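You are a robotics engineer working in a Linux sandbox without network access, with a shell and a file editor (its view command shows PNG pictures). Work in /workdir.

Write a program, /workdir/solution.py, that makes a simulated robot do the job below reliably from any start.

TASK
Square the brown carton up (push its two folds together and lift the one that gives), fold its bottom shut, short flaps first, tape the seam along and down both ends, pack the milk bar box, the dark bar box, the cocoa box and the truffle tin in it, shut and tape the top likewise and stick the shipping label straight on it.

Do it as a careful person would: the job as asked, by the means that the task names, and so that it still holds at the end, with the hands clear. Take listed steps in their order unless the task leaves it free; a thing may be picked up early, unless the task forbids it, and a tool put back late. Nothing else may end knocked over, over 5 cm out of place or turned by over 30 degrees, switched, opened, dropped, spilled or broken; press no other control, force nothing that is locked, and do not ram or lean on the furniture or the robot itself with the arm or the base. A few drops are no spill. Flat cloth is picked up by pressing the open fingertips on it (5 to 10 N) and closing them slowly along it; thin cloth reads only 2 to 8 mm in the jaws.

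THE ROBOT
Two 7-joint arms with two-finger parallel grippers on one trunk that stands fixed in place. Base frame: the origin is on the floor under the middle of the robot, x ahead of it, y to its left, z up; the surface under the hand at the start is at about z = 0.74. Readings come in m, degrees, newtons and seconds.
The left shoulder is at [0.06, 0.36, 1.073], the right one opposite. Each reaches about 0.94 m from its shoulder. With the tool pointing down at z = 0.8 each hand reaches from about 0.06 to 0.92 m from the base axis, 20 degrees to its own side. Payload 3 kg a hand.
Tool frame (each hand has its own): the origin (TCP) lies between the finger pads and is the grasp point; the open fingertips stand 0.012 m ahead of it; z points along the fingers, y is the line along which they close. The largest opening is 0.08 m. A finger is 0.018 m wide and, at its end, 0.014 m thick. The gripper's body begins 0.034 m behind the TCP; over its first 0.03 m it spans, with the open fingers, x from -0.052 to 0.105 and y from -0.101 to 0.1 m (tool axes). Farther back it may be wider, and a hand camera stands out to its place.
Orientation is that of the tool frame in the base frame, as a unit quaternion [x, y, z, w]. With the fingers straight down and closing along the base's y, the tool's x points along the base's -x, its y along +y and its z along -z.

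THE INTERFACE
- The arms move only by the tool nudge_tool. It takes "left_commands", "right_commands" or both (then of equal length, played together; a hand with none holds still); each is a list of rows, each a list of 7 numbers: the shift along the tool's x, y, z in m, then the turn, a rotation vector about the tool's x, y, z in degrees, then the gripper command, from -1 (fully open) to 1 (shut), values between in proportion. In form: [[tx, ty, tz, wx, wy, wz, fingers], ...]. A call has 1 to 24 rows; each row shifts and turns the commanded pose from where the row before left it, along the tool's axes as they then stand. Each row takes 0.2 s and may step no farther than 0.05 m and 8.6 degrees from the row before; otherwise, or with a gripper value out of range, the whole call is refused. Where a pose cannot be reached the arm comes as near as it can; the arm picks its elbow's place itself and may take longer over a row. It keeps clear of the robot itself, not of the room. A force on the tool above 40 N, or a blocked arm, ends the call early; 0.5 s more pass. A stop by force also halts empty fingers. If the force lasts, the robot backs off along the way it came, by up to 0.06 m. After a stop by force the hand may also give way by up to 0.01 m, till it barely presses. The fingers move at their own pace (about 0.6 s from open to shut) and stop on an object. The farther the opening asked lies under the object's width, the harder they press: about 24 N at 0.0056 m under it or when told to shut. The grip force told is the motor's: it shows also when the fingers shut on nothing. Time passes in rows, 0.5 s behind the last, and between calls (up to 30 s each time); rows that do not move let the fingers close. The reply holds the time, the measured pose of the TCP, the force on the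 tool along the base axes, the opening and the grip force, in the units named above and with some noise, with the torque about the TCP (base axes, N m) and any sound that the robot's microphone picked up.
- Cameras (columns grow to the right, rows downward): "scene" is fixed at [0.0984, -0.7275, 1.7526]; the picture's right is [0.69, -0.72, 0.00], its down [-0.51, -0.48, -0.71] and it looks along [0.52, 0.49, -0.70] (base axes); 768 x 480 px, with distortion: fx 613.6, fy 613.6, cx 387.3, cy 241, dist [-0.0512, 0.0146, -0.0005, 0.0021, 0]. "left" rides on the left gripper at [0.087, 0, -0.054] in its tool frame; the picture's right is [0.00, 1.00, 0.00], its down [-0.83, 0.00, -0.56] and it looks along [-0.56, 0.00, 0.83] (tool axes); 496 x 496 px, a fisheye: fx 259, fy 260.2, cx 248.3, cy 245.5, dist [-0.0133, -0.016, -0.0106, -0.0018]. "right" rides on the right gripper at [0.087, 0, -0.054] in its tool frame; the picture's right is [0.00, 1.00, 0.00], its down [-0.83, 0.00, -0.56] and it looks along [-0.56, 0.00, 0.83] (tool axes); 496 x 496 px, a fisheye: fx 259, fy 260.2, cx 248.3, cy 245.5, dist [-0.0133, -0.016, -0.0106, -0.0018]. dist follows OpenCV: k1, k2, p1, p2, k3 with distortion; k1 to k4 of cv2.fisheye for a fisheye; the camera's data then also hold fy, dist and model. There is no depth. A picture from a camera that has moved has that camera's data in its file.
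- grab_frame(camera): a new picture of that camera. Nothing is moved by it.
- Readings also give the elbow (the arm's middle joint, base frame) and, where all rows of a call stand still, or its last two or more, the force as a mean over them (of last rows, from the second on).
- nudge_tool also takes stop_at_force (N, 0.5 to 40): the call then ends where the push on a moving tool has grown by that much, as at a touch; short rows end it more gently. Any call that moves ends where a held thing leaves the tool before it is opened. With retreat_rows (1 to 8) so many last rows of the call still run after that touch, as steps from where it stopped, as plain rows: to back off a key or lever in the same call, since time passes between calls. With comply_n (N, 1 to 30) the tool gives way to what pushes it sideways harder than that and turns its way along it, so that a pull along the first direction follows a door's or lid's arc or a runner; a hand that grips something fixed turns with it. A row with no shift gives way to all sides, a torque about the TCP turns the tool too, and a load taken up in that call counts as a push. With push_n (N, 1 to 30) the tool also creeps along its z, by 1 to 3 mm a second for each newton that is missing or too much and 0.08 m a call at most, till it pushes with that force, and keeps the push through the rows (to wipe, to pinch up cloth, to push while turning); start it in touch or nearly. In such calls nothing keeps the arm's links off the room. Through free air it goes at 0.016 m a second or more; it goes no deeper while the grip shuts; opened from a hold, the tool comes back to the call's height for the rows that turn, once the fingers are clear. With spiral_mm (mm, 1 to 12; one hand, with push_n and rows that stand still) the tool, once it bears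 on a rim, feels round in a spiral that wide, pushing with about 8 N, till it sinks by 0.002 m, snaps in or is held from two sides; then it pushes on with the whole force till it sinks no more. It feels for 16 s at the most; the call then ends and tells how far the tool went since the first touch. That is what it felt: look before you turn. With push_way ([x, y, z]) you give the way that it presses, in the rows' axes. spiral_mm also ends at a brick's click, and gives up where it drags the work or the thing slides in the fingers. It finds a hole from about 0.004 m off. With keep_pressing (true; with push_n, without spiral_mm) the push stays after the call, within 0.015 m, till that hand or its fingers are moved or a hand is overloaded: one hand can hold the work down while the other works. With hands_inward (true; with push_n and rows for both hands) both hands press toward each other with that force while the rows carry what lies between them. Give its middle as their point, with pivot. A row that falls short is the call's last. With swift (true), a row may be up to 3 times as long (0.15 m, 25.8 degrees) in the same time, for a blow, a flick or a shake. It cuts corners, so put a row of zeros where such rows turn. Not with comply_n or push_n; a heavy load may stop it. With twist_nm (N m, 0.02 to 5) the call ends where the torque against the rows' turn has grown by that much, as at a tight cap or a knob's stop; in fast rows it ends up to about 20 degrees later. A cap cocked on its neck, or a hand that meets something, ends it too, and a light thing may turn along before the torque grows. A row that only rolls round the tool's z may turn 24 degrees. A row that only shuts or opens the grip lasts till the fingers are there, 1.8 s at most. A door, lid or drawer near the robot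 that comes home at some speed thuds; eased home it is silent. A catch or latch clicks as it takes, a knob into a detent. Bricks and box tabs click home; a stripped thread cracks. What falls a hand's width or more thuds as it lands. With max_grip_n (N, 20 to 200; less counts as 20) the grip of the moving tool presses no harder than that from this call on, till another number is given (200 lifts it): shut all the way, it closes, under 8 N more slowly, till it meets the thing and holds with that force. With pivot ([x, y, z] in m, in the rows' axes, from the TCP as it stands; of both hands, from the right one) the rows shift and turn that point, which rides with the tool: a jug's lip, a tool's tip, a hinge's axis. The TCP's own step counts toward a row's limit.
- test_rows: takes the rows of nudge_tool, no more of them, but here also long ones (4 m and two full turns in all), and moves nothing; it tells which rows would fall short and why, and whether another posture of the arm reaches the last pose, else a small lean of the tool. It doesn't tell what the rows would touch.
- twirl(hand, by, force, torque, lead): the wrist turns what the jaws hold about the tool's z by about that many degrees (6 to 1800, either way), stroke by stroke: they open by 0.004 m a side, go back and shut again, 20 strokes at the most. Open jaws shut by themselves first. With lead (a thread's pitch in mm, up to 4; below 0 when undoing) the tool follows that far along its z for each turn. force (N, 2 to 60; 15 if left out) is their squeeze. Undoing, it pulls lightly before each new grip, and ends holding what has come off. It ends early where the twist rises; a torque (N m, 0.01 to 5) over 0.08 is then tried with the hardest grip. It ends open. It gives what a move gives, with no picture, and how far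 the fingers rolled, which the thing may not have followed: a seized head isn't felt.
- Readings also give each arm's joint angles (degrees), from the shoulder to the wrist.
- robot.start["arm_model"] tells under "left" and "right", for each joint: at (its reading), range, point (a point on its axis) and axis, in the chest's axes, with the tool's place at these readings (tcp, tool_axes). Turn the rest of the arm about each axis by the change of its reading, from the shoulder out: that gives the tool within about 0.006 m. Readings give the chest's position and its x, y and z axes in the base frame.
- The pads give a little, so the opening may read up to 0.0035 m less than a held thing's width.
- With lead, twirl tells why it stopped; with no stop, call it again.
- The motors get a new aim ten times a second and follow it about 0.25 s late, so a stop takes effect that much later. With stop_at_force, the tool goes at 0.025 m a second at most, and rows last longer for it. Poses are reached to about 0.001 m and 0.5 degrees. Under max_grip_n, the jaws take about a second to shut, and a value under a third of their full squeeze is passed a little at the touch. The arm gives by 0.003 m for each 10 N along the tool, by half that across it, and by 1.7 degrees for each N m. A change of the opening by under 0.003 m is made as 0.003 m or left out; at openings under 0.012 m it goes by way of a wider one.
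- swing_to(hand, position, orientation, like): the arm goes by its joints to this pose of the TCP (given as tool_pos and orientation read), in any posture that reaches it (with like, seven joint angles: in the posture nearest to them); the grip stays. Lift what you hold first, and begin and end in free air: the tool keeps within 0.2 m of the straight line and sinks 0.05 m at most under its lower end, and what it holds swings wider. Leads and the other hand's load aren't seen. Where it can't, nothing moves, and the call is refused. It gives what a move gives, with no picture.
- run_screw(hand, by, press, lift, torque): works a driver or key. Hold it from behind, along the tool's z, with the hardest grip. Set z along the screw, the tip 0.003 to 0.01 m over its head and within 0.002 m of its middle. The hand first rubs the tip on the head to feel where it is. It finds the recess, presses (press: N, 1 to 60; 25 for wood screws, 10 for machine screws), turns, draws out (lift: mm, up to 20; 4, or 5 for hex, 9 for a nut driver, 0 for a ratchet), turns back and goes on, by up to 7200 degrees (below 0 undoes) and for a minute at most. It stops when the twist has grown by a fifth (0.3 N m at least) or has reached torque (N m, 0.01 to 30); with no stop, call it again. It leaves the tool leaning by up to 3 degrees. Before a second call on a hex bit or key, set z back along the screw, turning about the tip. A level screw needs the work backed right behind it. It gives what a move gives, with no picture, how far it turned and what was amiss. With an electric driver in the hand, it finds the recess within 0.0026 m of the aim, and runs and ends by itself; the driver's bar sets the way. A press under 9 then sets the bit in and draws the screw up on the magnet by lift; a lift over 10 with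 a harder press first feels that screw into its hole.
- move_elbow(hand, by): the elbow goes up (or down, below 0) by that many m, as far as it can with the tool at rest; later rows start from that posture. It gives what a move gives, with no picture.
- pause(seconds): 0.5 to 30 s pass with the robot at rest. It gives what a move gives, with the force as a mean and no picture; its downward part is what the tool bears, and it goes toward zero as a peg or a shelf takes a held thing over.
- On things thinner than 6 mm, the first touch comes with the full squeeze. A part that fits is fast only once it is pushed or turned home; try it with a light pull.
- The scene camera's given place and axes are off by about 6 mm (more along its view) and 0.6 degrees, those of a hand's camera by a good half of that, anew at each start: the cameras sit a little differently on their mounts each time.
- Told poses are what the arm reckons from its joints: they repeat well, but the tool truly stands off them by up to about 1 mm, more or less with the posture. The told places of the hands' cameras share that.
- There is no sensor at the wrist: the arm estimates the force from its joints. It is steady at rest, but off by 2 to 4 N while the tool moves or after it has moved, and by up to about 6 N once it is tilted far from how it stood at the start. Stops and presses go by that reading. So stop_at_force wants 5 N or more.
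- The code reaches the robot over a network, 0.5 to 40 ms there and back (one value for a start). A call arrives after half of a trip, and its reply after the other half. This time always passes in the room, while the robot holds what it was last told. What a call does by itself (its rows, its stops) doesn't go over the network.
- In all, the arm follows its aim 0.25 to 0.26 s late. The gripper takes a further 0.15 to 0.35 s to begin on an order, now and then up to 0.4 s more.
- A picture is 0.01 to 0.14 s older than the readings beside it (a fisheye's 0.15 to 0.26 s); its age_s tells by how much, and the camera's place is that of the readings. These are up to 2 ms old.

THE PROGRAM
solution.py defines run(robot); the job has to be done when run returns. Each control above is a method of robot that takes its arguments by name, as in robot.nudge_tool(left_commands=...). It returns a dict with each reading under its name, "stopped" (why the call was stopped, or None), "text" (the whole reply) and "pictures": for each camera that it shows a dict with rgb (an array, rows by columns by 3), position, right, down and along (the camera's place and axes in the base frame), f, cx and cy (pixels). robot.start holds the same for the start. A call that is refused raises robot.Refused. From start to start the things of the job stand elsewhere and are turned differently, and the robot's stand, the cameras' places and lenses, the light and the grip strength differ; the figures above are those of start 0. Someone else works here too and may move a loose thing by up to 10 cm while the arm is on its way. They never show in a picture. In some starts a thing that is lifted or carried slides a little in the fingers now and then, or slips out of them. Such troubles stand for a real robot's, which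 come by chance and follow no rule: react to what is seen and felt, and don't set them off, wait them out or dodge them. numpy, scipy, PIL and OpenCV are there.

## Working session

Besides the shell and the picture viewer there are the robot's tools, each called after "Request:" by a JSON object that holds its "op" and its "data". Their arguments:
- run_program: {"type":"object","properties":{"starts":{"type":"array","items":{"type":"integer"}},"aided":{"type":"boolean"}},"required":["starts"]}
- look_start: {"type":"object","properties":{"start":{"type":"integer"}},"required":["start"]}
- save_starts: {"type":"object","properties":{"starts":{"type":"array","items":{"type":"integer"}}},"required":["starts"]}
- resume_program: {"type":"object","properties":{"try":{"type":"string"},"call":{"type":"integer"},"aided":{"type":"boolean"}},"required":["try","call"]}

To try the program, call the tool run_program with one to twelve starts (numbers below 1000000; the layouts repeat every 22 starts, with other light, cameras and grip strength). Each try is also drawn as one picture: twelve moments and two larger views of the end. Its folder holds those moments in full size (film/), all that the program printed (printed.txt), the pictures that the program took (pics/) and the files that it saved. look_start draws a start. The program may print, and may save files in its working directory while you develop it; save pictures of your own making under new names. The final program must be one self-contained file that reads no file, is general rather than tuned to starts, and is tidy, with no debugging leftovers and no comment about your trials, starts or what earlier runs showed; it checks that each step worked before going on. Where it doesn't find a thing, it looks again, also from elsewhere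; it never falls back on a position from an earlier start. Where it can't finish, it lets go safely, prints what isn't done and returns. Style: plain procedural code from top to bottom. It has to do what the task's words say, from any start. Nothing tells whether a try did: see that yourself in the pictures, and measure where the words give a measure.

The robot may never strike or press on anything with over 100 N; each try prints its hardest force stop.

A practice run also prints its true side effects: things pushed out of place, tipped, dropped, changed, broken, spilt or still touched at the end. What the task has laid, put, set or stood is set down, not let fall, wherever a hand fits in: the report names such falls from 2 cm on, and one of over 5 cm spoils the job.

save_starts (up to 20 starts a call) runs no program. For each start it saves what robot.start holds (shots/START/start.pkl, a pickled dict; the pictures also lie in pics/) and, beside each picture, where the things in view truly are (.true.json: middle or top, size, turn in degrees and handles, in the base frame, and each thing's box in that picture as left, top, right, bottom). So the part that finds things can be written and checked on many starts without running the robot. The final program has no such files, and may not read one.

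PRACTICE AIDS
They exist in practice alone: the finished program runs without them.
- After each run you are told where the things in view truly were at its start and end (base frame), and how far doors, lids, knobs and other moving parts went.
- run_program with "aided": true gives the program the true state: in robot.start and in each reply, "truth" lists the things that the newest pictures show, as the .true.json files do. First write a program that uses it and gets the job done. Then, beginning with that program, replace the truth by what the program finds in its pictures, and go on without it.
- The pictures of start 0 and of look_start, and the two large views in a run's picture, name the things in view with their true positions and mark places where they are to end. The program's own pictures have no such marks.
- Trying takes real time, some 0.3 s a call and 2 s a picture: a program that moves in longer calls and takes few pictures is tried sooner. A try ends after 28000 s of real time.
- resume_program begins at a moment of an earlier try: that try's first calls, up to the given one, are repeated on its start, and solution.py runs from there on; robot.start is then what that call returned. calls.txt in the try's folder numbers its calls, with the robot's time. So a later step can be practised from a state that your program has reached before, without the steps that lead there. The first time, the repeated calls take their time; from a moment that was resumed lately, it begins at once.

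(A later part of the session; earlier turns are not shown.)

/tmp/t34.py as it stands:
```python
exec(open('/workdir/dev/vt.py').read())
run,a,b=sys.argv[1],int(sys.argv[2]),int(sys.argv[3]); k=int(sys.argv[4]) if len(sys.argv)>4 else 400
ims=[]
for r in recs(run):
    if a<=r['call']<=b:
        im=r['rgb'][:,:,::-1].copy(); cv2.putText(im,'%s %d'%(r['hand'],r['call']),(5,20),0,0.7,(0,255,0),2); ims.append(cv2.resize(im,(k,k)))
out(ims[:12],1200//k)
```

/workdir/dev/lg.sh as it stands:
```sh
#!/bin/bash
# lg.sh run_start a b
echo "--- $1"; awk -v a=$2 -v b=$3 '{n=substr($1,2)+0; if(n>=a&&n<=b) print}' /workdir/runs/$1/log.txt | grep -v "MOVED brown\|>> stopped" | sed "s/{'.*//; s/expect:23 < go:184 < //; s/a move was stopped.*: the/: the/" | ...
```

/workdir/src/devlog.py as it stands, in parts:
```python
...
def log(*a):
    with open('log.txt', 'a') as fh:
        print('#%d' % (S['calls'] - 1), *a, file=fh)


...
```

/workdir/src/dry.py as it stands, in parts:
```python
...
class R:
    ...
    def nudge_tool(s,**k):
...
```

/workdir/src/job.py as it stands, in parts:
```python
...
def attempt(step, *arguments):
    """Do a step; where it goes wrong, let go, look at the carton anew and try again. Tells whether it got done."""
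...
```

Request:
{"op": "run_program", "data": {"starts": [22,23,40,25], "aided": true}}

```text
start 22: the program ran to its end; ended at 685 s after 514 calls; force stops 3, the hardest at 40 N; side effects: none; picture: runs/084_start22/film.png
truly, at the start (base frame, m): milk bar box middle [0.729, 0.124, 0.758], turned 82.0 degrees; brown carton inside top [0.685, -0.125, 0.818], turned -90.0 degrees; dark bar box middle [0.736, 0.031, 0.758], turned -175.0 degrees; cocoa box middle [0.746, 0.288, 0.758], turned -2.0 degrees; truffle tin middle [0.588, 0.124, 0.758], turned 180.0 degrees; shipping label middle [0.88, 0.1, 0.815], turned -90.0 degrees; brown carton back bottom flap middle [0.641, -0.275, 0.751], turned to 0.0 degrees (shut 90.0, open 0.0); brown carton right bottom flap middle [0.645, -0.31, 0.744], turned to -0.0 degrees (shut 90.0, open 0.0); brown carton front bottom flap middle [0.641, -0.125, 0.742], turned to 0.0 degrees (shut 90.0, open 0.0); brown carton left bottom flap middle [0.645, -0.09, 0.748], turned to 0.0 degrees (shut 90.0, open 0.0); brown carton back wall middle [0.73, -0.275, 0.751], turned to 178.0 degrees (shut 90.0, open 0.0); brown carton right wall middle [0.73, -0.31, 0.744], turned to 2.0 degrees (shut 90.0, open 0.0); brown carton left wall middle [0.73, -0.09, 0.748], turned to 2.0 degrees (shut 90.0, open 0.0); brown carton back top flap middle [0.819, -0.275, 0.751], turned to 0.0 degrees (shut 90.0, open 0.0); brown carton right top flap middle [0.815, -0.31, 0.744], turned to -0.0 degrees (shut 90.0, open 0.0); brown carton front top flap middle [0.819, -0.125, 0.742], turned to 0.0 degrees (shut 90.0, open 0.0)
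truly, at the end (base frame, m): brown carton middle [0.661, -0.271, 0.866], turned -18.0 degrees; milk bar box middle [0.722, 0.131, 0.758], turned 52.0 degrees; brown carton inside top [0.684, -0.198, 0.911], turned -18.0 degrees; dark bar box middle [0.631, 0.228, 0.758], turned -177.0 degrees; cocoa box middle [0.746, 0.288, 0.758], turned -2.0 degrees; truffle tin middle [0.588, 0.124, 0.758], turned 180.0 degrees; shipping label middle [0.88, 0.1, 0.815], turned -90.0 degrees; red tape gun middle [0.703, -0.583, 0.769], turned 179.0 degrees; brown carton left bottom flap middle [0.616, -0.177, 0.914], turned to 88.3 degrees (shut 90.0, open 0.0); brown carton back bottom flap middle [0.703, -0.154, 0.942], turned to 49.8 degrees (shut 90.0, open 0.0); brown carton left wall middle [0.58, -0.164, 0.866], turned to 88.1 degrees (shut 90.0, open 0.0); brown carton front bottom flap middle [0.669, -0.244, 0.943], turned to 46.7 degrees (shut 90.0, open 0.0); brown carton back wall middle [0.712, -0.126, 0.866], turned to 91.9 degrees (shut 90.0, open 0.0); brown carton right bottom flap middle [0.757, -0.22, 0.914], turned to 88.4 degrees (shut 90.0, open 0.0); brown carton left top flap middle [0.58, -0.164, 0.782], turned to -0.3 degrees (shut 90.0, open 0.0); brown carton front top flap middle [0.661, -0.27, 0.778], turned to 1.3 degrees (shut 90.0, open 0.0)
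truly, parts that move: brown carton back bottom flap turns from 90 (shut) to 0 (open) degrees: 0 at the start, -62.1 to 86.2 on the way, 49.8 at the end; brown carton right bottom flap turns from 90 (shut) to 0 (open) degrees: -0 at the start, -0 to 129.5 on the way, 88.4 at the end; brown carton front bottom flap turns from 90 (shut) to 0 (open) degrees: 0 at the start, -61.6 to 86.5 on the way, 46.7 at the end; brown carton left bottom flap turns from 90 (shut) to 0 (open) degrees: 0 at the start, 0 to 124.7 on the way, 88.3 at the end; brown carton back wall turns from 90 (shut) to 0 (open) degrees: 178 at the start, 45 to 178 on the way, 91.9 at the end; brown carton right wall turns from 90 (shut) to 0 (open) degrees: 2 at the start, 2 to 135 on the way, 88.1 at the end; brown carton left wall turns from 90 (shut) to 0 (open) degrees: 2 at the start, 2 to 135 on the way, 88.1 at the end; brown carton back top flap turns from 90 (shut) to 0 (open) degrees: 0 at the start, -0.6 to 4.5 on the way, 1.7 at the end
erect: a move was stopped: stopped in row 8 (left hand): the force on the tool passed its limit at 40 N (the readings are from after the stop); the commanded pose is now the measured one
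erect: a move was stopped: stopped in row 8 (left hand): the force on the tool passed its limit at 40 N (the readings are from after the stop); the commanded pose is now the measured one
tape_seam: dropped on purpose
tape_seam: dropped on purpose
tape_seam: a move was stopped: stopped in row 1 (right hand): the force on the tool passed its limit at 40 N (the readings are from after the stop); the commanded pose is now the measured one
tape_seam: the right arm cannot reach a pose
tape_seam: the right arm cannot reach a pose
tape_seam: the right arm cannot reach a pose
tape_seam: the right arm cannot reach a pose
tape_seam: the right arm cannot reach a pose
tape_seam: the right arm cannot reach a pose
tape_seam: the right arm cannot reach a pose
tape_seam: the right arm cannot reach a pose
tape_seam: the right arm cannot reach a pose
tape_seam: the right arm cannot reach a pose
tape_seam: the right arm cannot reach a pose
tape_seam: the right arm cannot reach a pose
tape_seam: the right arm cannot reach a pose
Not done: taping the bottom, turning the carton over, opening its top, packing the milk bar box, packing the dark bar box, packing the cocoa box, packing the truffle tin, folding the short top flaps, sliding the carton back, folding the long top flaps, taping the top, sticking the label on.

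start 23: the program ran to its end; ended at 626 s after 448 calls; force stops 0; side effects: none; picture: runs/084_start23/film.png
truly, at the start (base frame, m): brown carton middle [0.734, -0.224, 0.742], turned -109.0 degrees; milk bar box middle [0.628, 0.01, 0.758], turned 97.0 degrees; brown carton inside top [0.691, -0.209, 0.818], turned -109.0 degrees; dark bar box middle [0.613, 0.116, 0.758], turned 171.0 degrees; cocoa box middle [0.632, 0.203, 0.758], turned -17.0 degrees; truffle tin middle [0.75, 0.242, 0.758], turned -70.0 degrees; shipping label middle [0.832, 0.075, 0.815], turned -92.0 degrees; label feeder middle [0.858, 0.074, 0.777], turned -92.0 degrees; brown carton back bottom flap middle [0.6, -0.336, 0.751], turned to 0.0 degrees (shut 90.0, open 0.0); brown carton front bottom flap middle [0.65, -0.194, 0.742], turned to 0.0 degrees (shut 90.0, open 0.0); brown carton left bottom flap middle [0.665, -0.163, 0.748], turned to 0.0 degrees (shut 90.0, open 0.0); brown carton right bottom flap middle [0.592, -0.37, 0.744], turned to -0.0 degrees (shut 90.0, open 0.0); brown carton back wall middle [0.684, -0.365, 0.751], turned to 178.0 degrees (shut 90.0, open 0.0); brown carton left wall middle [0.745, -0.191, 0.748], turned to 2.0 degrees (shut 90.0, open 0.0); brown carton right wall middle [0.672, -0.399, 0.744], turned to 2.0 degrees (shut 90.0, open 0.0); brown carton back top flap middle [0.767, -0.395, 0.751], turned to 0.0 degrees (shut 90.0, open 0.0)
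truly, at the end (base frame, m): brown carton middle [0.658, -0.272, 0.866], turned -18.0 degrees; milk bar box middle [0.582, 0.315, 0.758], turned 90.0 degrees; brown carton inside top [0.682, -0.199, 0.911], turned -18.0 degrees; dark bar box middle [0.613, 0.116, 0.758], turned 171.0 degrees; cocoa box middle [0.632, 0.203, 0.758], turned -17.0 degrees; truffle tin middle [0.75, 0.242, 0.758], turned -70.0 degrees; shipping label middle [0.832, 0.075, 0.815], turned -92.0 degrees; red tape gun middle [0.752, -0.507, 0.789], turned -65.0 degrees; brown carton front bottom flap middle [0.667, -0.246, 0.943], turned to 47.1 degrees (shut 90.0, open 0.0); brown carton left bottom flap middle [0.614, -0.179, 0.914], turned to 88.6 degrees (shut 90.0, open 0.0); brown carton back bottom flap middle [0.702, -0.156, 0.942], turned to 50.1 degrees (shut 90.0, open 0.0); brown carton left wall middle [0.578, -0.166, 0.866], turned to 87.5 degrees (shut 90.0, open 0.0); brown carton right bottom flap middle [0.755, -0.221, 0.914], turned to 88.7 degrees (shut 90.0, open 0.0); brown carton right wall middle [0.791, -0.234, 0.866], turned to 87.5 degrees (shut 90.0, open 0.0); brown carton back wall middle [0.711, -0.128, 0.866], turned to 92.5 degrees (shut 90.0, open 0.0); brown carton front top flap middle [0.659, -0.272, 0.778], turned to 1.3 degrees (shut 90.0, open 0.0)
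truly, parts that move: brown carton back bottom flap turns from 90 (shut) to 0 (open) degrees: 0 at the start, -61.1 to 86.9 on the way, 50.1 at the end; brown carton front bottom flap turns from 90 (shut) to 0 (open) degrees: 0 at the start, -62 to 86.8 on the way, 47.1 at the end; brown carton left bottom flap turns from 90 (shut) to 0 (open) degrees: 0 at the start, 0 to 123.3 on the way, 88.6 at the end; brown carton right bottom flap turns from 90 (shut) to 0 (open) degrees: -0 at the start, -0 to 130 on the way, 88.7 at the end; brown carton back wall turns from 90 (shut) to 0 (open) degrees: 178 at the start, 45.9 to 178 on the way, 92.5 at the end; brown carton left wall turns from 90 (shut) to 0 (open) degrees: 2 at the start, 2 to 134.1 on the way, 87.5 at the end; brown carton right wall turns from 90 (shut) to 0 (open) degrees: 2 at the start, 2 to 134.1 on the way, 87.5 at the end; brown carton back top flap turns from 90 (shut) to 0 (open) degrees: 0 at the start, -0.2 to 5.9 on the way, 1.7 at the end
tape_seam: dropped on purpose
tape_seam: dropped on purpose
tape_seam: the right arm cannot reach a pose
tape_seam: the right arm cannot reach a pose
tape_seam: the right arm cannot reach a pose
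tape_seam: the right arm cannot reach a pose
tape_seam: the right arm cannot reach a pose
tape_seam: the right arm cannot reach a pose
tape_seam: the right arm cannot reach a pose
tape_seam: the right arm cannot reach a pose
tape_seam: the right arm cannot reach a pose
tape_seam: the right arm cannot reach a pose
tape_seam: the right arm cannot reach a pose
tape_seam: the right arm cannot reach a pose
tape_seam: the right arm cannot reach a pose
tape_seam: the right arm cannot reach a pose
Not done: taping the bottom, turning the carton over, opening its top, packing the milk bar box, packing the dark bar box, packing the cocoa box, packing the truffle tin, folding the short top flaps, sliding the carton back, folding the long top flaps, taping the top, sticking the label on.

start 40: the program ran to its end; ended at 1013 s after 625 calls; force stops 0; side effects: pk cocoa was dropped, not set down; pk tin was dropped, not set down; cocoa box was let fall 9 cm into its place; truffle tin was let fall 10 cm into its place; picture: runs/084_start40/film.png
truly, at the start (base frame, m): brown carton middle [0.758, -0.193, 0.742], turned -103.0 degrees; milk bar box middle [0.753, 0.143, 0.758], turned 15.0 degrees; brown carton inside top [0.715, -0.182, 0.818], turned -103.0 degrees; dark bar box middle [0.681, 0.031, 0.758], turned 62.0 degrees; cocoa box middle [0.762, 0.265, 0.758], turned 162.0 degrees; truffle tin middle [0.602, 0.138, 0.758], turned -7.0 degrees; shipping label middle [0.9, 0.054, 0.815], turned -100.0 degrees; brown carton back bottom flap middle [0.638, -0.318, 0.751], turned to 0.0 degrees (shut 90.0, open 0.0); brown carton front bottom flap middle [0.672, -0.172, 0.742], turned to 0.0 degrees (shut 90.0, open 0.0); brown carton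 left bottom flap middle [0.684, -0.139, 0.748], turned to 0.0 degrees (shut 90.0, open 0.0); brown carton right bottom flap middle [0.633, -0.353, 0.744], turned to -0.0 degrees (shut 90.0, open 0.0); brown carton back wall middle [0.724, -0.338, 0.751], turned to 178.0 degrees (shut 90.0, open 0.0); brown carton left wall middle [0.767, -0.158, 0.748], turned to 2.0 degrees (shut 90.0, open 0.0); brown carton right wall middle [0.716, -0.373, 0.744], turned to 2.0 degrees (shut 90.0, open 0.0); brown carton back top flap middle [0.81, -0.359, 0.751], turned to 0.0 degrees (shut 90.0, open 0.0); brown carton front top flap middle [0.845, -0.213, 0.742], turned to 0.0 degrees (shut 90.0, open 0.0)
truly, at the end (base frame, m): brown carton middle [0.596, -0.229, 0.792], turned 142.0 degrees; milk bar box middle [0.674, -0.217, 0.765], turned -130.0 degrees; brown carton inside top [0.643, -0.169, 0.748], turned 142.0 degrees; dark bar box middle [0.577, -0.144, 0.765], turned 56.0 degrees; cocoa box middle [0.634, -0.174, 0.762], turned 52.0 degrees; truffle tin middle [0.645, -0.168, 0.798], turned 141.0 degrees; shipping label middle [0.9, 0.054, 0.815], turned -100.0 degrees; brown carton right top flap middle [0.53, -0.083, 0.867], turned to -43.8 degrees (shut 90.0, open 0.0); brown carton front top flap middle [0.581, -0.248, 0.873], turned to -38.8 degrees (shut 90.0, open 0.0); brown carton back top flap middle [0.696, -0.09, 0.877], turned to -28.8 degrees (shut 90.0, open 0.0); brown carton right wall middle [0.552, -0.098, 0.792], turned to 87.4 degrees (shut 90.0, open 0.0); brown carton left top flap middle [0.75, -0.25, 0.867], turned to -43.3 degrees (shut 90.0, open 0.0); brown carton back wall middle [0.685, -0.104, 0.792], turned to 92.6 degrees (shut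 90.0, open 0.0); brown carton right bottom flap middle [0.583, -0.12, 0.745], turned to 89.7 degrees (shut 90.0, open 0.0); brown carton left wall middle [0.729, -0.235, 0.792], turned to 87.4 degrees (shut 90.0, open 0.0); brown carton front bottom flap middle [0.619, -0.199, 0.742], turned to 90.1 degrees (shut 90.0, open 0.0)
truly, parts that move: brown carton back bottom flap turns from 90 (shut) to 0 (open) degrees: 0 at the start, -61.6 to 90.3 on the way, 90 at the end; brown carton front bottom flap turns from 90 (shut) to 0 (open) degrees: 0 at the start, -61.5 to 90.3 on the way, 90.1 at the end; brown carton left bottom flap turns from 90 (shut) to 0 (open) degrees: 0 at the start, -0.7 to 124.5 on the way, 89.7 at the end; brown carton right bottom flap turns from 90 (shut) to 0 (open) degrees: -0 at the start, -0 to 132 on the way, 89.7 at the end; brown carton back wall turns from 90 (shut) to 0 (open) degrees: 178 at the start, 46.2 to 178 on the way, 92.6 at the end; brown carton left wall turns from 90 (shut) to 0 (open) degrees: 2 at the start, 2 to 133.8 on the way, 87.4 at the end; brown carton right wall turns from 90 (shut) to 0 (open) degrees: 2 at the start, 2 to 133.8 on the way, 87.4 at the end; brown carton back top flap turns from 90 (shut) to 0 (open) degrees: 0 at the start, -61.2 to 5.9 on the way, -28.8 at the end
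tape_seam: dropped on purpose
tape_seam: dropped on purpose
tape_seam: dropped on purpose
tape_seam: dropped on purpose
tape_seam: dropped on purpose
tape_seam: dropped on purpose
tape_seam: a move was stopped: stopped in row 3 (right hand): the held thing left the tool; the commanded pose is now the measured one
pack: dropped on purpose
pack: dropped on purpose
pack: dropped on purpose
The carton is packed, taped and labelled.

start 25: the program ran to its end; ended at 880 s after 608 calls; force stops 0; side effects: none; picture: runs/084_start25/film.png
truly, at the start (base frame, m): brown carton middle [0.738, -0.21, 0.742], turned -83.0 degrees; milk bar box middle [0.61, 0.017, 0.758], turned 29.0 degrees; brown carton inside top [0.694, -0.216, 0.818], turned -83.0 degrees; dark bar box middle [0.746, -0.005, 0.758], turned 20.0 degrees; cocoa box middle [0.723, 0.105, 0.758], turned -116.0 degrees; truffle tin middle [0.61, 0.19, 0.758], turned 12.0 degrees; shipping label middle [0.869, 0.136, 0.815], turned -94.0 degrees; brown carton left bottom flap middle [0.649, -0.186, 0.748], turned to 0.0 degrees (shut 90.0, open 0.0); brown carton front bottom flap middle [0.65, -0.222, 0.742], turned to 0.0 degrees (shut 90.0, open 0.0); brown carton left wall middle [0.734, -0.176, 0.748], turned to 2.0 degrees (shut 90.0, open 0.0); brown carton back bottom flap middle [0.669, -0.37, 0.751], turned to 0.0 degrees (shut 90.0, open 0.0); brown carton right bottom flap middle [0.677, -0.405, 0.744], turned to -0.0 degrees (shut 90.0, open 0.0); brown carton back wall middle [0.757, -0.359, 0.751], turned to 178.0 degrees (shut 90.0, open 0.0); brown carton left top flap middle [0.818, -0.165, 0.748], turned to 0.0 degrees (shut 90.0, open 0.0); brown carton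 right wall middle [0.762, -0.394, 0.744], turned to 2.0 degrees (shut 90.0, open 0.0); brown carton front top flap middle [0.826, -0.199, 0.742], turned to 0.0 degrees (shut 90.0, open 0.0)
truly, at the end (base frame, m): brown carton middle [0.653, -0.271, 0.866], turned -18.0 degrees; milk bar box middle [0.604, 0.083, 0.758], turned 29.0 degrees; dark bar box middle [0.768, 0.222, 0.758], turned -14.0 degrees; cocoa box middle [0.744, 0.106, 0.758], turned 154.0 degrees; truffle tin middle [0.61, 0.19, 0.758], turned 12.0 degrees; shipping label middle [0.869, 0.136, 0.815], turned -94.0 degrees; brown carton right bottom flap middle [0.75, -0.22, 0.914], turned to 88.7 degrees (shut 90.0, open 0.0); brown carton right wall middle [0.786, -0.233, 0.866], turned to 87.5 degrees (shut 90.0, open 0.0); brown carton front bottom flap middle [0.662, -0.245, 0.944], turned to 45.6 degrees (shut 90.0, open 0.0); brown carton back bottom flap middle [0.698, -0.154, 0.942], turned to 49.5 degrees (shut 90.0, open 0.0); brown carton right top flap middle [0.786, -0.233, 0.782], turned to 0.2 degrees (shut 90.0, open 0.0); brown carton back wall middle [0.707, -0.127, 0.866], turned to 92.5 degrees (shut 90.0, open 0.0); brown carton left bottom flap middle [0.609, -0.177, 0.914], turned to 88.6 degrees (shut 90.0, open 0.0); brown carton left wall middle [0.574, -0.164, 0.866], turned to 87.5 degrees (shut 90.0, open 0.0); red tape gun middle [0.909, -0.488, 0.789], turned 175.0 degrees; brown carton front top flap middle [0.653, -0.27, 0.778], turned to 1.4 degrees (shut 90.0, open 0.0)
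truly, parts that move: brown carton left bottom flap turns from 90 (shut) to 0 (open) degrees: 0 at the start, 0 to 122.7 on the way, 88.6 at the end; brown carton front bottom flap turns from 90 (shut) to 0 (open) degrees: 0 at the start, -61.6 to 84.4 on the way, 45.6 at the end; brown carton left wall turns from 90 (shut) to 0 (open) degrees: 2 at the start, 2 to 134.5 on the way, 87.5 at the end; brown carton back bottom flap turns from 90 (shut) to 0 (open) degrees: 0 at the start, -61 to 85.5 on the way, 49.5 at the end; brown carton right bottom flap turns from 90 (shut) to 0 (open) degrees: -0 at the start, -0 to 129.9 on the way, 88.7 at the end; brown carton back wall turns from 90 (shut) to 0 (open) degrees: 178 at the start, 45.5 to 178 on the way, 92.5 at the end; brown carton left top flap turns from 90 (shut) to 0 (open) degrees: 0 at the start, -0.1 to 0 on the way, -0.1 at the end; brown carton right wall turns from 90 (shut) to 0 (open) degrees: 2 at the start, 2 to 134.5 on the way, 87.5 at the end
make_room: a move was stopped: stopped in row 2 (left hand): the held thing left the tool; the commanded pose is now the measured one
tape_seam: dropped on purpose
tape_seam: dropped on purpose
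tape_seam: the tape gun lies where it cannot be taken
tape_seam: the tape gun lies where it cannot be taken
tape_seam: the tape gun lies where it cannot be taken
tape_seam: the tape gun lies where it cannot be taken
tape_seam: the tape gun lies where it cannot be taken
tape_seam: the tape gun lies where it cannot be taken
tape_seam: the tape gun lies where it cannot be taken
tape_seam: the tape gun lies where it cannot be taken
tape_seam: the tape gun lies where it cannot be taken
tape_seam: the tape gun lies where it cannot be taken
tape_seam: the tape gun lies where it cannot be taken
tape_seam: the tape gun lies where it cannot be taken
tape_seam: the tape gun lies where it cannot be taken
tape_seam: the tape gun lies where it cannot be taken
Not done: taping the bottom, turning the carton over, opening its top, packing the milk bar box, packing the dark bar box, packing the cocoa box, packing the truffle tin, folding the short top flaps, sliding the carton back, folding the long top flaps, taping the top, sticking the label on.
```

```bash
cd /workdir; cat > dev/gl.sh <<'E'
#!/bin/bash
# gun events of a run
echo "--- $1"; grep -h "DROP\|gun (\|gun NOT\|poke\|TROUBLE\|hang \|placed\|inside" /workdir/runs/$1/log.txt | sed "s/{'.*//; s/expect:23 < //; s/< attempt.*attempt:[0-9]*//; s/a move was stopped.*: the/: the/; s/dp\[.*//" | grep -v "on purpose" | awk '{k=$0; sub(/^#[0-9]+ /,"",k); if(!(k in s)){print}; s[k]=1}' | cut -c1-${2:-150} | head -${3:-30}
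E
chmod +x dev/gl.sh; dev/lg.sh 084_start22 60 150 190 | grep -v "goods\|move " | head -24; for s in 22 23 25; do dev/gl.sh 084_start$s 170 18; done
```

```text
--- 084_start22
#63 fallen (0, 1, 2) None [  0.759   0.05  186.264] q0.80
#63 fallen (0, 1, 2) 0.01 [ 0.762  0.047  3.459 -0.006  5.557 -8.245] q0.87
#63 fallen (0, 1, 2) 0.036 [ 0.762  0.047  3.471 -0.005  4.994 -7.608] q0.90
#63 fallen (0, 2, 1) None [  0.757   0.052 186.265] q0.58
#63 fallen (0, 2, 1) 0.01 [ 0.762  0.046  8.87  -0.014 -4.712 10.234] q0.74
#63 fallen (0, 2, 1) 0.036 [  0.756   0.052 187.766   0.008   5.254  22.596] q0.69
#63 fallen (1, 2, 0) None None q0.00
#63 fallen (1, 2, 0) 0.01 [  0.775   0.058 190.878  -0.022  18.499  12.831] q0.64
#63 fallen (1, 2, 0) 0.036 [  0.77    0.06   11.194  -0.018 -10.952 -13.229] q0.53
#80 dark  (0.633 0.232 3) e(1.7 3.7 0.1) q0.71
#80 awkward []
#84 gun (0.763 -0.516 10) e(-0.8 -0.1 0.3) q0.96 lie 0
#88 gun hover [ 2.6 -1.5 -0.3] q0.96
#90 gun grip dp[-0.3 -1.  -0.1] dr[-0.1  0.1 -0.2] F[-2  0  2] g21.9/38
#100 gun (0.762 -0.630 0) e(-1.0 0.1 0.2) q0.97 lie 0
#108 lying (0.731 -0.123 -0) e(1.1 1.7 -0.4) q1.00 a2
#108 === step 2 opening the carton t=147
#114 drag dp[0.9 0.8 2.7] dr[-0.1 -0.1 -0.1] F[2 2 5] g79.2/0 0.0105
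#122 lying (0.652 -0.208 5) e(0.6 1.3 -0.3) q0.95 a2
#129 lying (0.652 -0.210 5) e(0.7 -0.4 0.1) q0.77 a2
#132 TROUBLE go_both:198 < open_flat:908 < erect:965 < attempt:1834 : the force on the tool passed its limit at 40 N (the readings are from after the stop); the commanded pose is now the mea
#132 dp[0.6 0.7 0. ] dr[ 0.1 -0.1  0.1] F[ 0  0 -1] g79.8/0 [ 21  54  15  85 -19  42 -39] dp[-0.1  0.6 -0.4] dr[ 0.1 -0.1  0. ] F[-1  1  0] g79.5/0 [ -18   43    3  104   -4   31 -107]
#133 KB=0 KT=0 FB=0 FT=0 LB=0 LT=0 LW=2 RB=-0 RT=-0 
--- 084_start22
#25 gun (0.765 -0.518 10) e(0.7 -1.5 0.0) q0.83 lie 0
#29 gun (0.763 -0.516 10) e(-0.9 -0.2 0.3) q0.97 lie 0
#84 gun (0.763 -0.516 10) e(-0.8 -0.1 0.3) q0.96 lie 0
#100 gun (0.762 -0.630 0) e(-1.0 0.1 0.2) q0.97 lie 0
#132 TROUBLE go:184 < go_both:198 < open_flat:908 < erect:965 < attempt:1834 : the force on the tool passed its limit at 40 N (the readings are from after the stop); the 
#269 gun (0.762 -0.630 0) e(-1.2 0.3 0.2) q0.97 lie 0
#277 DROP right [ 0.724 -0.627  0.897] [ 0.204  0.443 -0.873]
#293 gun (0.704 -0.621 -27) e(-1.5 0.9 0.3) q0.95 lie 0
#302 DROP right [ 0.728 -0.513  1.029] [ 0.356  0.897 -0.262]
#318 gun (0.677 -0.437 180) e(1.9 1.6 0.6) q0.95 lie 0
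#318 poke [ 0.642 -0.434  0.797] 0 180
#322 TROUBLE go:184 < go_one:194 < pull_gun:1170 < take_gun:1228 < tape_seam:1351 < attempt:1834 : the force on the tool passed its limit at 40 N (the readings are from a
#339 gun (0.676 -0.437 179) e(1.4 1.8 0.4) q0.93 lie 0
#339 poke [ 0.641 -0.434  0.797] 0 180
#349 gun NOT SEEN q0.62
#352 gun (0.705 -0.582 179) e(1.9 1.3 0.3) q0.95 lie 0
#352 TROUBLE route:217 < travel:225 < grip_gun:1132 < take_gun:1223 < tape_seam:1351 < attempt:1834 the right arm cannot reach a pose
#366 gun (0.705 -0.582 179) e(1.6 1.1 0.2) q0.94 lie 0
--- 084_start23
#25 gun (0.791 -0.603 32) e(-0.3 -1.6 0.6) q0.95 lie 0
#29 gun (0.789 -0.603 31) e(-1.7 -1.8 0.4) q0.95 lie 0
#205 gun (0.789 -0.603 31) e(-1.7 -1.8 0.4) q0.96 lie 0
#213 DROP right [ 0.738 -0.613  0.931] [ 0.242  0.701 -0.67 ]
#229 gun (0.700 -0.646 -4) e(-1.7 -1.1 0.8) q0.96 lie 0
#237 DROP right [ 0.706 -0.615  0.961] [ 0.314  0.743 -0.591]
#253 gun (0.736 -0.509 -64) e(1.8 -0.5 0.4) q0.82 lie -90
#253 poke [ 0.809 -0.516  0.828] 0 220
#260 gun (0.685 -0.528 -76) e(9.2 2.6 3.6) q0.79 lie 90
#260 poke [ 0.634 -0.578  0.828] 0 180
#269 gun NOT SEEN q0.62
#272 gun (0.754 -0.507 -64) e(1.6 0.0 0.9) q0.80 lie -90
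#272 poke [ 0.826 -0.515  0.828] 0 220
#272 TROUBLE route:217 < travel:225 < poke:1158 < topple_gun:1182 < take_gun:1221 < tape_seam:1351 < attempt:1834 the right arm cannot reach a pose
#286 gun (0.753 -0.507 -65) e(0.9 -0.4 0.5) q0.85 lie -90
#286 poke [ 0.826 -0.516  0.828] 0 220
#300 gun (0.753 -0.507 -64) e(1.3 -0.3 0.5) q0.85 lie -90
#314 gun (0.753 -0.507 -65) e(0.9 -0.4 0.4) q0.85 lie -90
--- 084_start25
#25 gun (0.805 -0.589 -4) e(0.3 -0.3 0.4) q0.98 lie 0
#29 gun (0.803 -0.590 -4) e(-2.0 -1.3 0.0) q0.97 lie 0
#56 TROUBLE go:184 < go_one:194 < take_good:1603 < move_good:1618 < <genexpr>:1653 < make_room:1653 < attempt:1834 : the held thing left the tool; the commanded pose is n
#231 gun (0.803 -0.590 -4) e(-1.9 -1.0 0.1) q0.98 lie 0
#240 DROP right [ 0.722 -0.556  0.996] [ 0.356  0.895 -0.267]
#264 gun (0.905 -0.598 -4) e(-1.2 -1.1 0.8) q0.99 lie 0
#273 DROP right [ 0.727 -0.448  1.075] [ 0.358  0.895 -0.268]
#289 gun NOT SEEN q0.62
#297 gun (0.908 -0.490 -184) e(-1.5 -2.1 1.0) q0.79 lie -90
#297 TROUBLE poke:1161 < topple_gun:1182 < take_gun:1221 < tape_seam:1351 < attempt:1834 the tape gun lies where it cannot be taken
#321 gun (0.907 -0.490 -184) e(-1.5 -2.1 1.1) q0.79 lie -90
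#345 gun (0.907 -0.490 -184) e(-1.8 -1.9 1.1) q0.79 lie -90
#370 gun (0.908 -0.490 -184) e(-1.4 -2.3 1.1) q0.79 lie -90
#394 gun (0.908 -0.490 -184) e(-1.4 -2.3 1.0) q0.79 lie -90
#418 gun (0.908 -0.490 -184) e(-1.5 -2.4 1.3) q0.81 lie -90
#435 gun (0.908 -0.490 -184) e(-1.3 -2.3 1.2) q0.79 lie -90
#460 gun (0.907 -0.490 -184) e(-1.7 -2.2 1.0) q0.79 lie -90
#484 gun (0.908 -0.490 -184) e(-1.3 -2.4 1.2) q0.79 lie -90
```

```bash
cd /workdir; dev/lg.sh 084_start22 318 326 250 | cut -c1-250;  dev/lg.sh 084_start22 134 185 170 | grep -v "KB=\|KT="; sed -n 906,908p runs/084_start22/solution.py; sed -n '131,134p;321,324p' runs/084_start22/calls.txt | cut -c1-250; python3 /tmp/t34.py 084_start22 125 146 300
```

```text
--- 084_start22
#318 gun (0.677 -0.437 180) e(1.9 1.6 0.6) q0.95 lie 0
#318 poke [ 0.642 -0.434  0.797] 0 180
#322 TROUBLE go_one:194 < pull_gun:1170 < take_gun:1228 < tape_seam:1351 < attempt:1834 : the force on the tool passed its limit at 40 N (the readings are from after the stop); the commanded pose is now the measured one
#322 dp[ 0.3 -0.1 -0.4] dr[-0.  -0.1  0. ] F[ 0 -3 -1] g80.1/0 [12  8 29 97 -4 66 -1] dp[0. 0. 0.] dr[0. 0. 0.] F[-1 -1  0] g3.9/0 [ -41   36   33  117  -33   36 -165]
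#323 FB=47 FT=1 LB=88 LT=-0 LW=88 RB=88 RT=1 
--- 084_start22
#146 lying (0.652 -0.207 5) e(0.7 1.6 -0.4) q0.97 a2
#153 lying (0.653 -0.209 5) e(1.4 -0.2 -0.1) q0.76 a2
#156 TROUBLE go_both:198 < open_flat:908 < erect:965 < attempt:1834 : the force on the tool passed its limit at 40 N (the readings are from after the stop); the commanded
#156 dp[0.6 0.7 0.2] dr[0. 0. 0.] F[ 2  0 -1] g79.8/0 [ 20  54  15  86 -19  41 -39] dp[ 0.3 -1.5  0.3] dr[ 0.  -0.  -0.2] F[0 0 0] g79.5/0 [ -20   44    5  104   -6   31 
#170 lying (0.652 -0.207 5) e(1.0 1.5 -0.3) q0.97 a2
#177 lying (0.652 -0.209 5) e(1.1 -0.0 0.0) q0.79 a2
    S['ceiling'] = 0.27
    try:
        go_both(low(0.012), low(0), step=0.003)
131 179.8 s nudge_tool
132 181.4 s nudge_tool
133 181.4 s grab_frame
134 182.7 s nudge_tool
321 492.1 s nudge_tool
322 493.4 s nudge_tool
323 493.4 s grab_frame
324 494.8 s nudge_tool
```

View /workdir/pics/m.png

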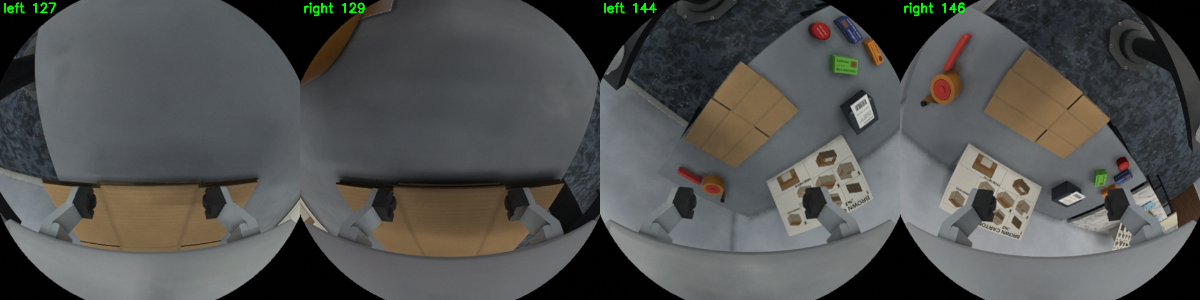

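```bash
cd /workdir; sed -n '129,131p' runs/084_start22/calls.txt; cat > solution.py <<'E'
import numpy as np
def run(robot):
    r=robot.start
    def show(r): print(np.round(r['left_tool_pos'],4),r['left_force'],r['left_wrist_torque'],np.round(r['right_tool_pos'],4),r['right_force'],r.get('stopped'))
    show(r)
    for i in range(4):
        show(robot.nudge_tool(left_commands=[[0,0,0.0107/4,0,0,0,-1]],right_commands=[[0,0,0.009/4,0,0,0,-1]]))
    for i in range(4):
        show(robot.nudge_tool(left_commands=[[-0.003,0,0,0,0,0,-1]],right_commands=[[-0.003,0,0,0,0,0,-1]]))
E
```

```text
129 176.0 s grab_frame
130 177.2 s nudge_tool
131 179.8 s nudge_tool
```

Request:
{"op": "resume_program", "data": {"try": "084_start22", "call": 130, "aided": true}}

```text
start 22: the program ran to its end; ended at 183 s after 8 calls; force stops 0; side effects: none; picture: runs/085_start22/film.png
truly, at the start (base frame, m): milk bar box middle [0.729, 0.124, 0.758], turned 82.0 degrees; brown carton inside top [0.685, -0.125, 0.818], turned -90.0 degrees; dark bar box middle [0.736, 0.031, 0.758], turned -175.0 degrees; cocoa box middle [0.746, 0.288, 0.758], turned -2.0 degrees; truffle tin middle [0.588, 0.124, 0.758], turned 180.0 degrees; shipping label middle [0.88, 0.1, 0.815], turned -90.0 degrees; brown carton back bottom flap middle [0.641, -0.275, 0.751], turned to 0.0 degrees (shut 90.0, open 0.0); brown carton right bottom flap middle [0.645, -0.31, 0.744], turned to -0.0 degrees (shut 90.0, open 0.0); brown carton front bottom flap middle [0.641, -0.125, 0.742], turned to 0.0 degrees (shut 90.0, open 0.0); brown carton left bottom flap middle [0.645, -0.09, 0.748], turned to 0.0 degrees (shut 90.0, open 0.0); brown carton back wall middle [0.73,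 -0.275, 0.751], turned to 178.0 degrees (shut 90.0, open 0.0); brown carton right wall middle [0.73, -0.31, 0.744], turned to 2.0 degrees (shut 90.0, open 0.0); brown carton left wall middle [0.73, -0.09, 0.748], turned to 2.0 degrees (shut 90.0, open 0.0); brown carton back top flap middle [0.819, -0.275, 0.751], turned to 0.0 degrees (shut 90.0, open 0.0); brown carton right top flap middle [0.815, -0.31, 0.744], turned to -0.0 degrees (shut 90.0, open 0.0); brown carton front top flap middle [0.819, -0.125, 0.742], turned to 0.0 degrees (shut 90.0, open 0.0)
truly, at the end (base frame, m): milk bar box middle [0.722, 0.131, 0.758], turned 52.0 degrees; brown carton inside top [0.607, -0.213, 0.819], turned -85.0 degrees; dark bar box middle [0.631, 0.228, 0.758], turned -177.0 degrees; cocoa box middle [0.746, 0.288, 0.758], turned -2.0 degrees; truffle tin middle [0.588, 0.124, 0.758], turned 180.0 degrees; shipping label middle [0.88, 0.1, 0.815], turned -90.0 degrees; brown carton right wall middle [0.668, -0.393, 0.744], turned to 2.0 degrees (shut 90.0, open 0.0); brown carton left wall middle [0.648, -0.174, 0.748], turned to 2.0 degrees (shut 90.0, open 0.0); brown carton back wall middle [0.665, -0.358, 0.751], turned to 178.0 degrees (shut 90.0, open 0.0); brown carton right bottom flap middle [0.584, -0.401, 0.744], turned to -0.0 degrees (shut 90.0, open 0.0); brown carton right top flap middle [0.753, -0.386, 0.744], turned to -0.0 degrees (shut 90.0, open 0.0); brown carton left top flap middle [0.733, -0.166, 0.748], turned to 0.0 degrees (shut 90.0, open 0.0); brown carton left bottom flap middle [0.564, -0.182, 0.748], turned to 0.0 degrees (shut 90.0, open 0.0); brown carton back bottom flap middle [0.576, -0.366, 0.751], turned to 0.0 degrees (shut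 90.0, open 0.0); brown carton back top flap middle [0.753, -0.35, 0.751], turned to 0.0 degrees (shut 90.0, open 0.0); brown carton front top flap middle [0.74, -0.201, 0.742], turned to 0.1 degrees (shut 90.0, open 0.0)
truly, parts that move: brown carton back bottom flap turns from 90 (shut) to 0 (open) degrees: 0 at the start, 0 to 0 on the way, 0 at the end; brown carton right bottom flap turns from 90 (shut) to 0 (open) degrees: -0 at the start, -0 to -0 on the way, -0 at the end; brown carton front bottom flap turns from 90 (shut) to 0 (open) degrees: 0 at the start, 0 to 0.1 on the way, 0.1 at the end; brown carton left bottom flap turns from 90 (shut) to 0 (open) degrees: 0 at the start, 0 to 0 on the way, 0 at the end; brown carton back wall turns from 90 (shut) to 0 (open) degrees: 178 at the start, 178 to 178 on the way, 178 at the end; brown carton right wall turns from 90 (shut) to 0 (open) degrees: 2 at the start, 2 to 2 on the way, 2 at the end; brown carton left wall turns from 90 (shut) to 0 (open) degrees: 2 at the start, 2 to 2 on the way, 2 at the end; brown carton back top flap turns from 90 (shut) to 0 (open) degrees: 0 at the start, 0 to 0 on the way, 0 at the end
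[ 0.6402 -0.0773  0.7626] [-0.1, 0.4, -1.5] [-0.05, 0.17, 0.08] [ 0.677  -0.4883  0.7629] [-0.7, 0.0, 1.0] None
[ 0.6403 -0.0773  0.7597] [0.6, -0.7, -1.5] [0.1, 0.23, 0.07] [ 0.6768 -0.4884  0.761 ] [-0.9, 0.0, 0.6] None
[ 0.6404 -0.0772  0.7574] [-0.6, -0.5, -1.5] [0.05, 0.07, 0.17] [ 0.6771 -0.4883  0.7588] [-0.7, 0.5, 1.4] None
[ 0.6404 -0.0773  0.7548] [1.1, -0.7, -2.0] [0.14, 0.26, 0.12] [ 0.677  -0.4882  0.7566] [-1.1, -0.1, 1.4] None
[ 0.6404 -0.0773  0.7529] [-0.9, 1.0, 0.8] [0.07, 0.24, 0.12] [ 0.6768 -0.4883  0.7545] [-1.0, 0.2, 1.6] None
[ 0.6409 -0.0797  0.753 ] [-1.3, 2.4, 1.6] [0.0, 0.25, 0.05] [ 0.6767 -0.486   0.7547] [-1.2, -0.4, 1.0] None
[ 0.6403 -0.0834  0.753 ] [0.6, 3.7, 1.6] [-0.17, 0.48, 0.1] [ 0.676  -0.482   0.7546] [-1.2, -0.7, 1.4] None
[ 0.6406 -0.0857  0.753 ] [0.7, 3.1, 2.2] [-0.01, 0.46, 0.1] [ 0.6761 -0.4796  0.7538] [-1.9, -0.7, 0.9] None
[ 0.6416 -0.0896  0.753 ] [0.5, 3.8, 0.1] [-0.2, 0.33, 0.21] [ 0.676  -0.4769  0.7539] [-1.7, -0.6, 0.8] None
```

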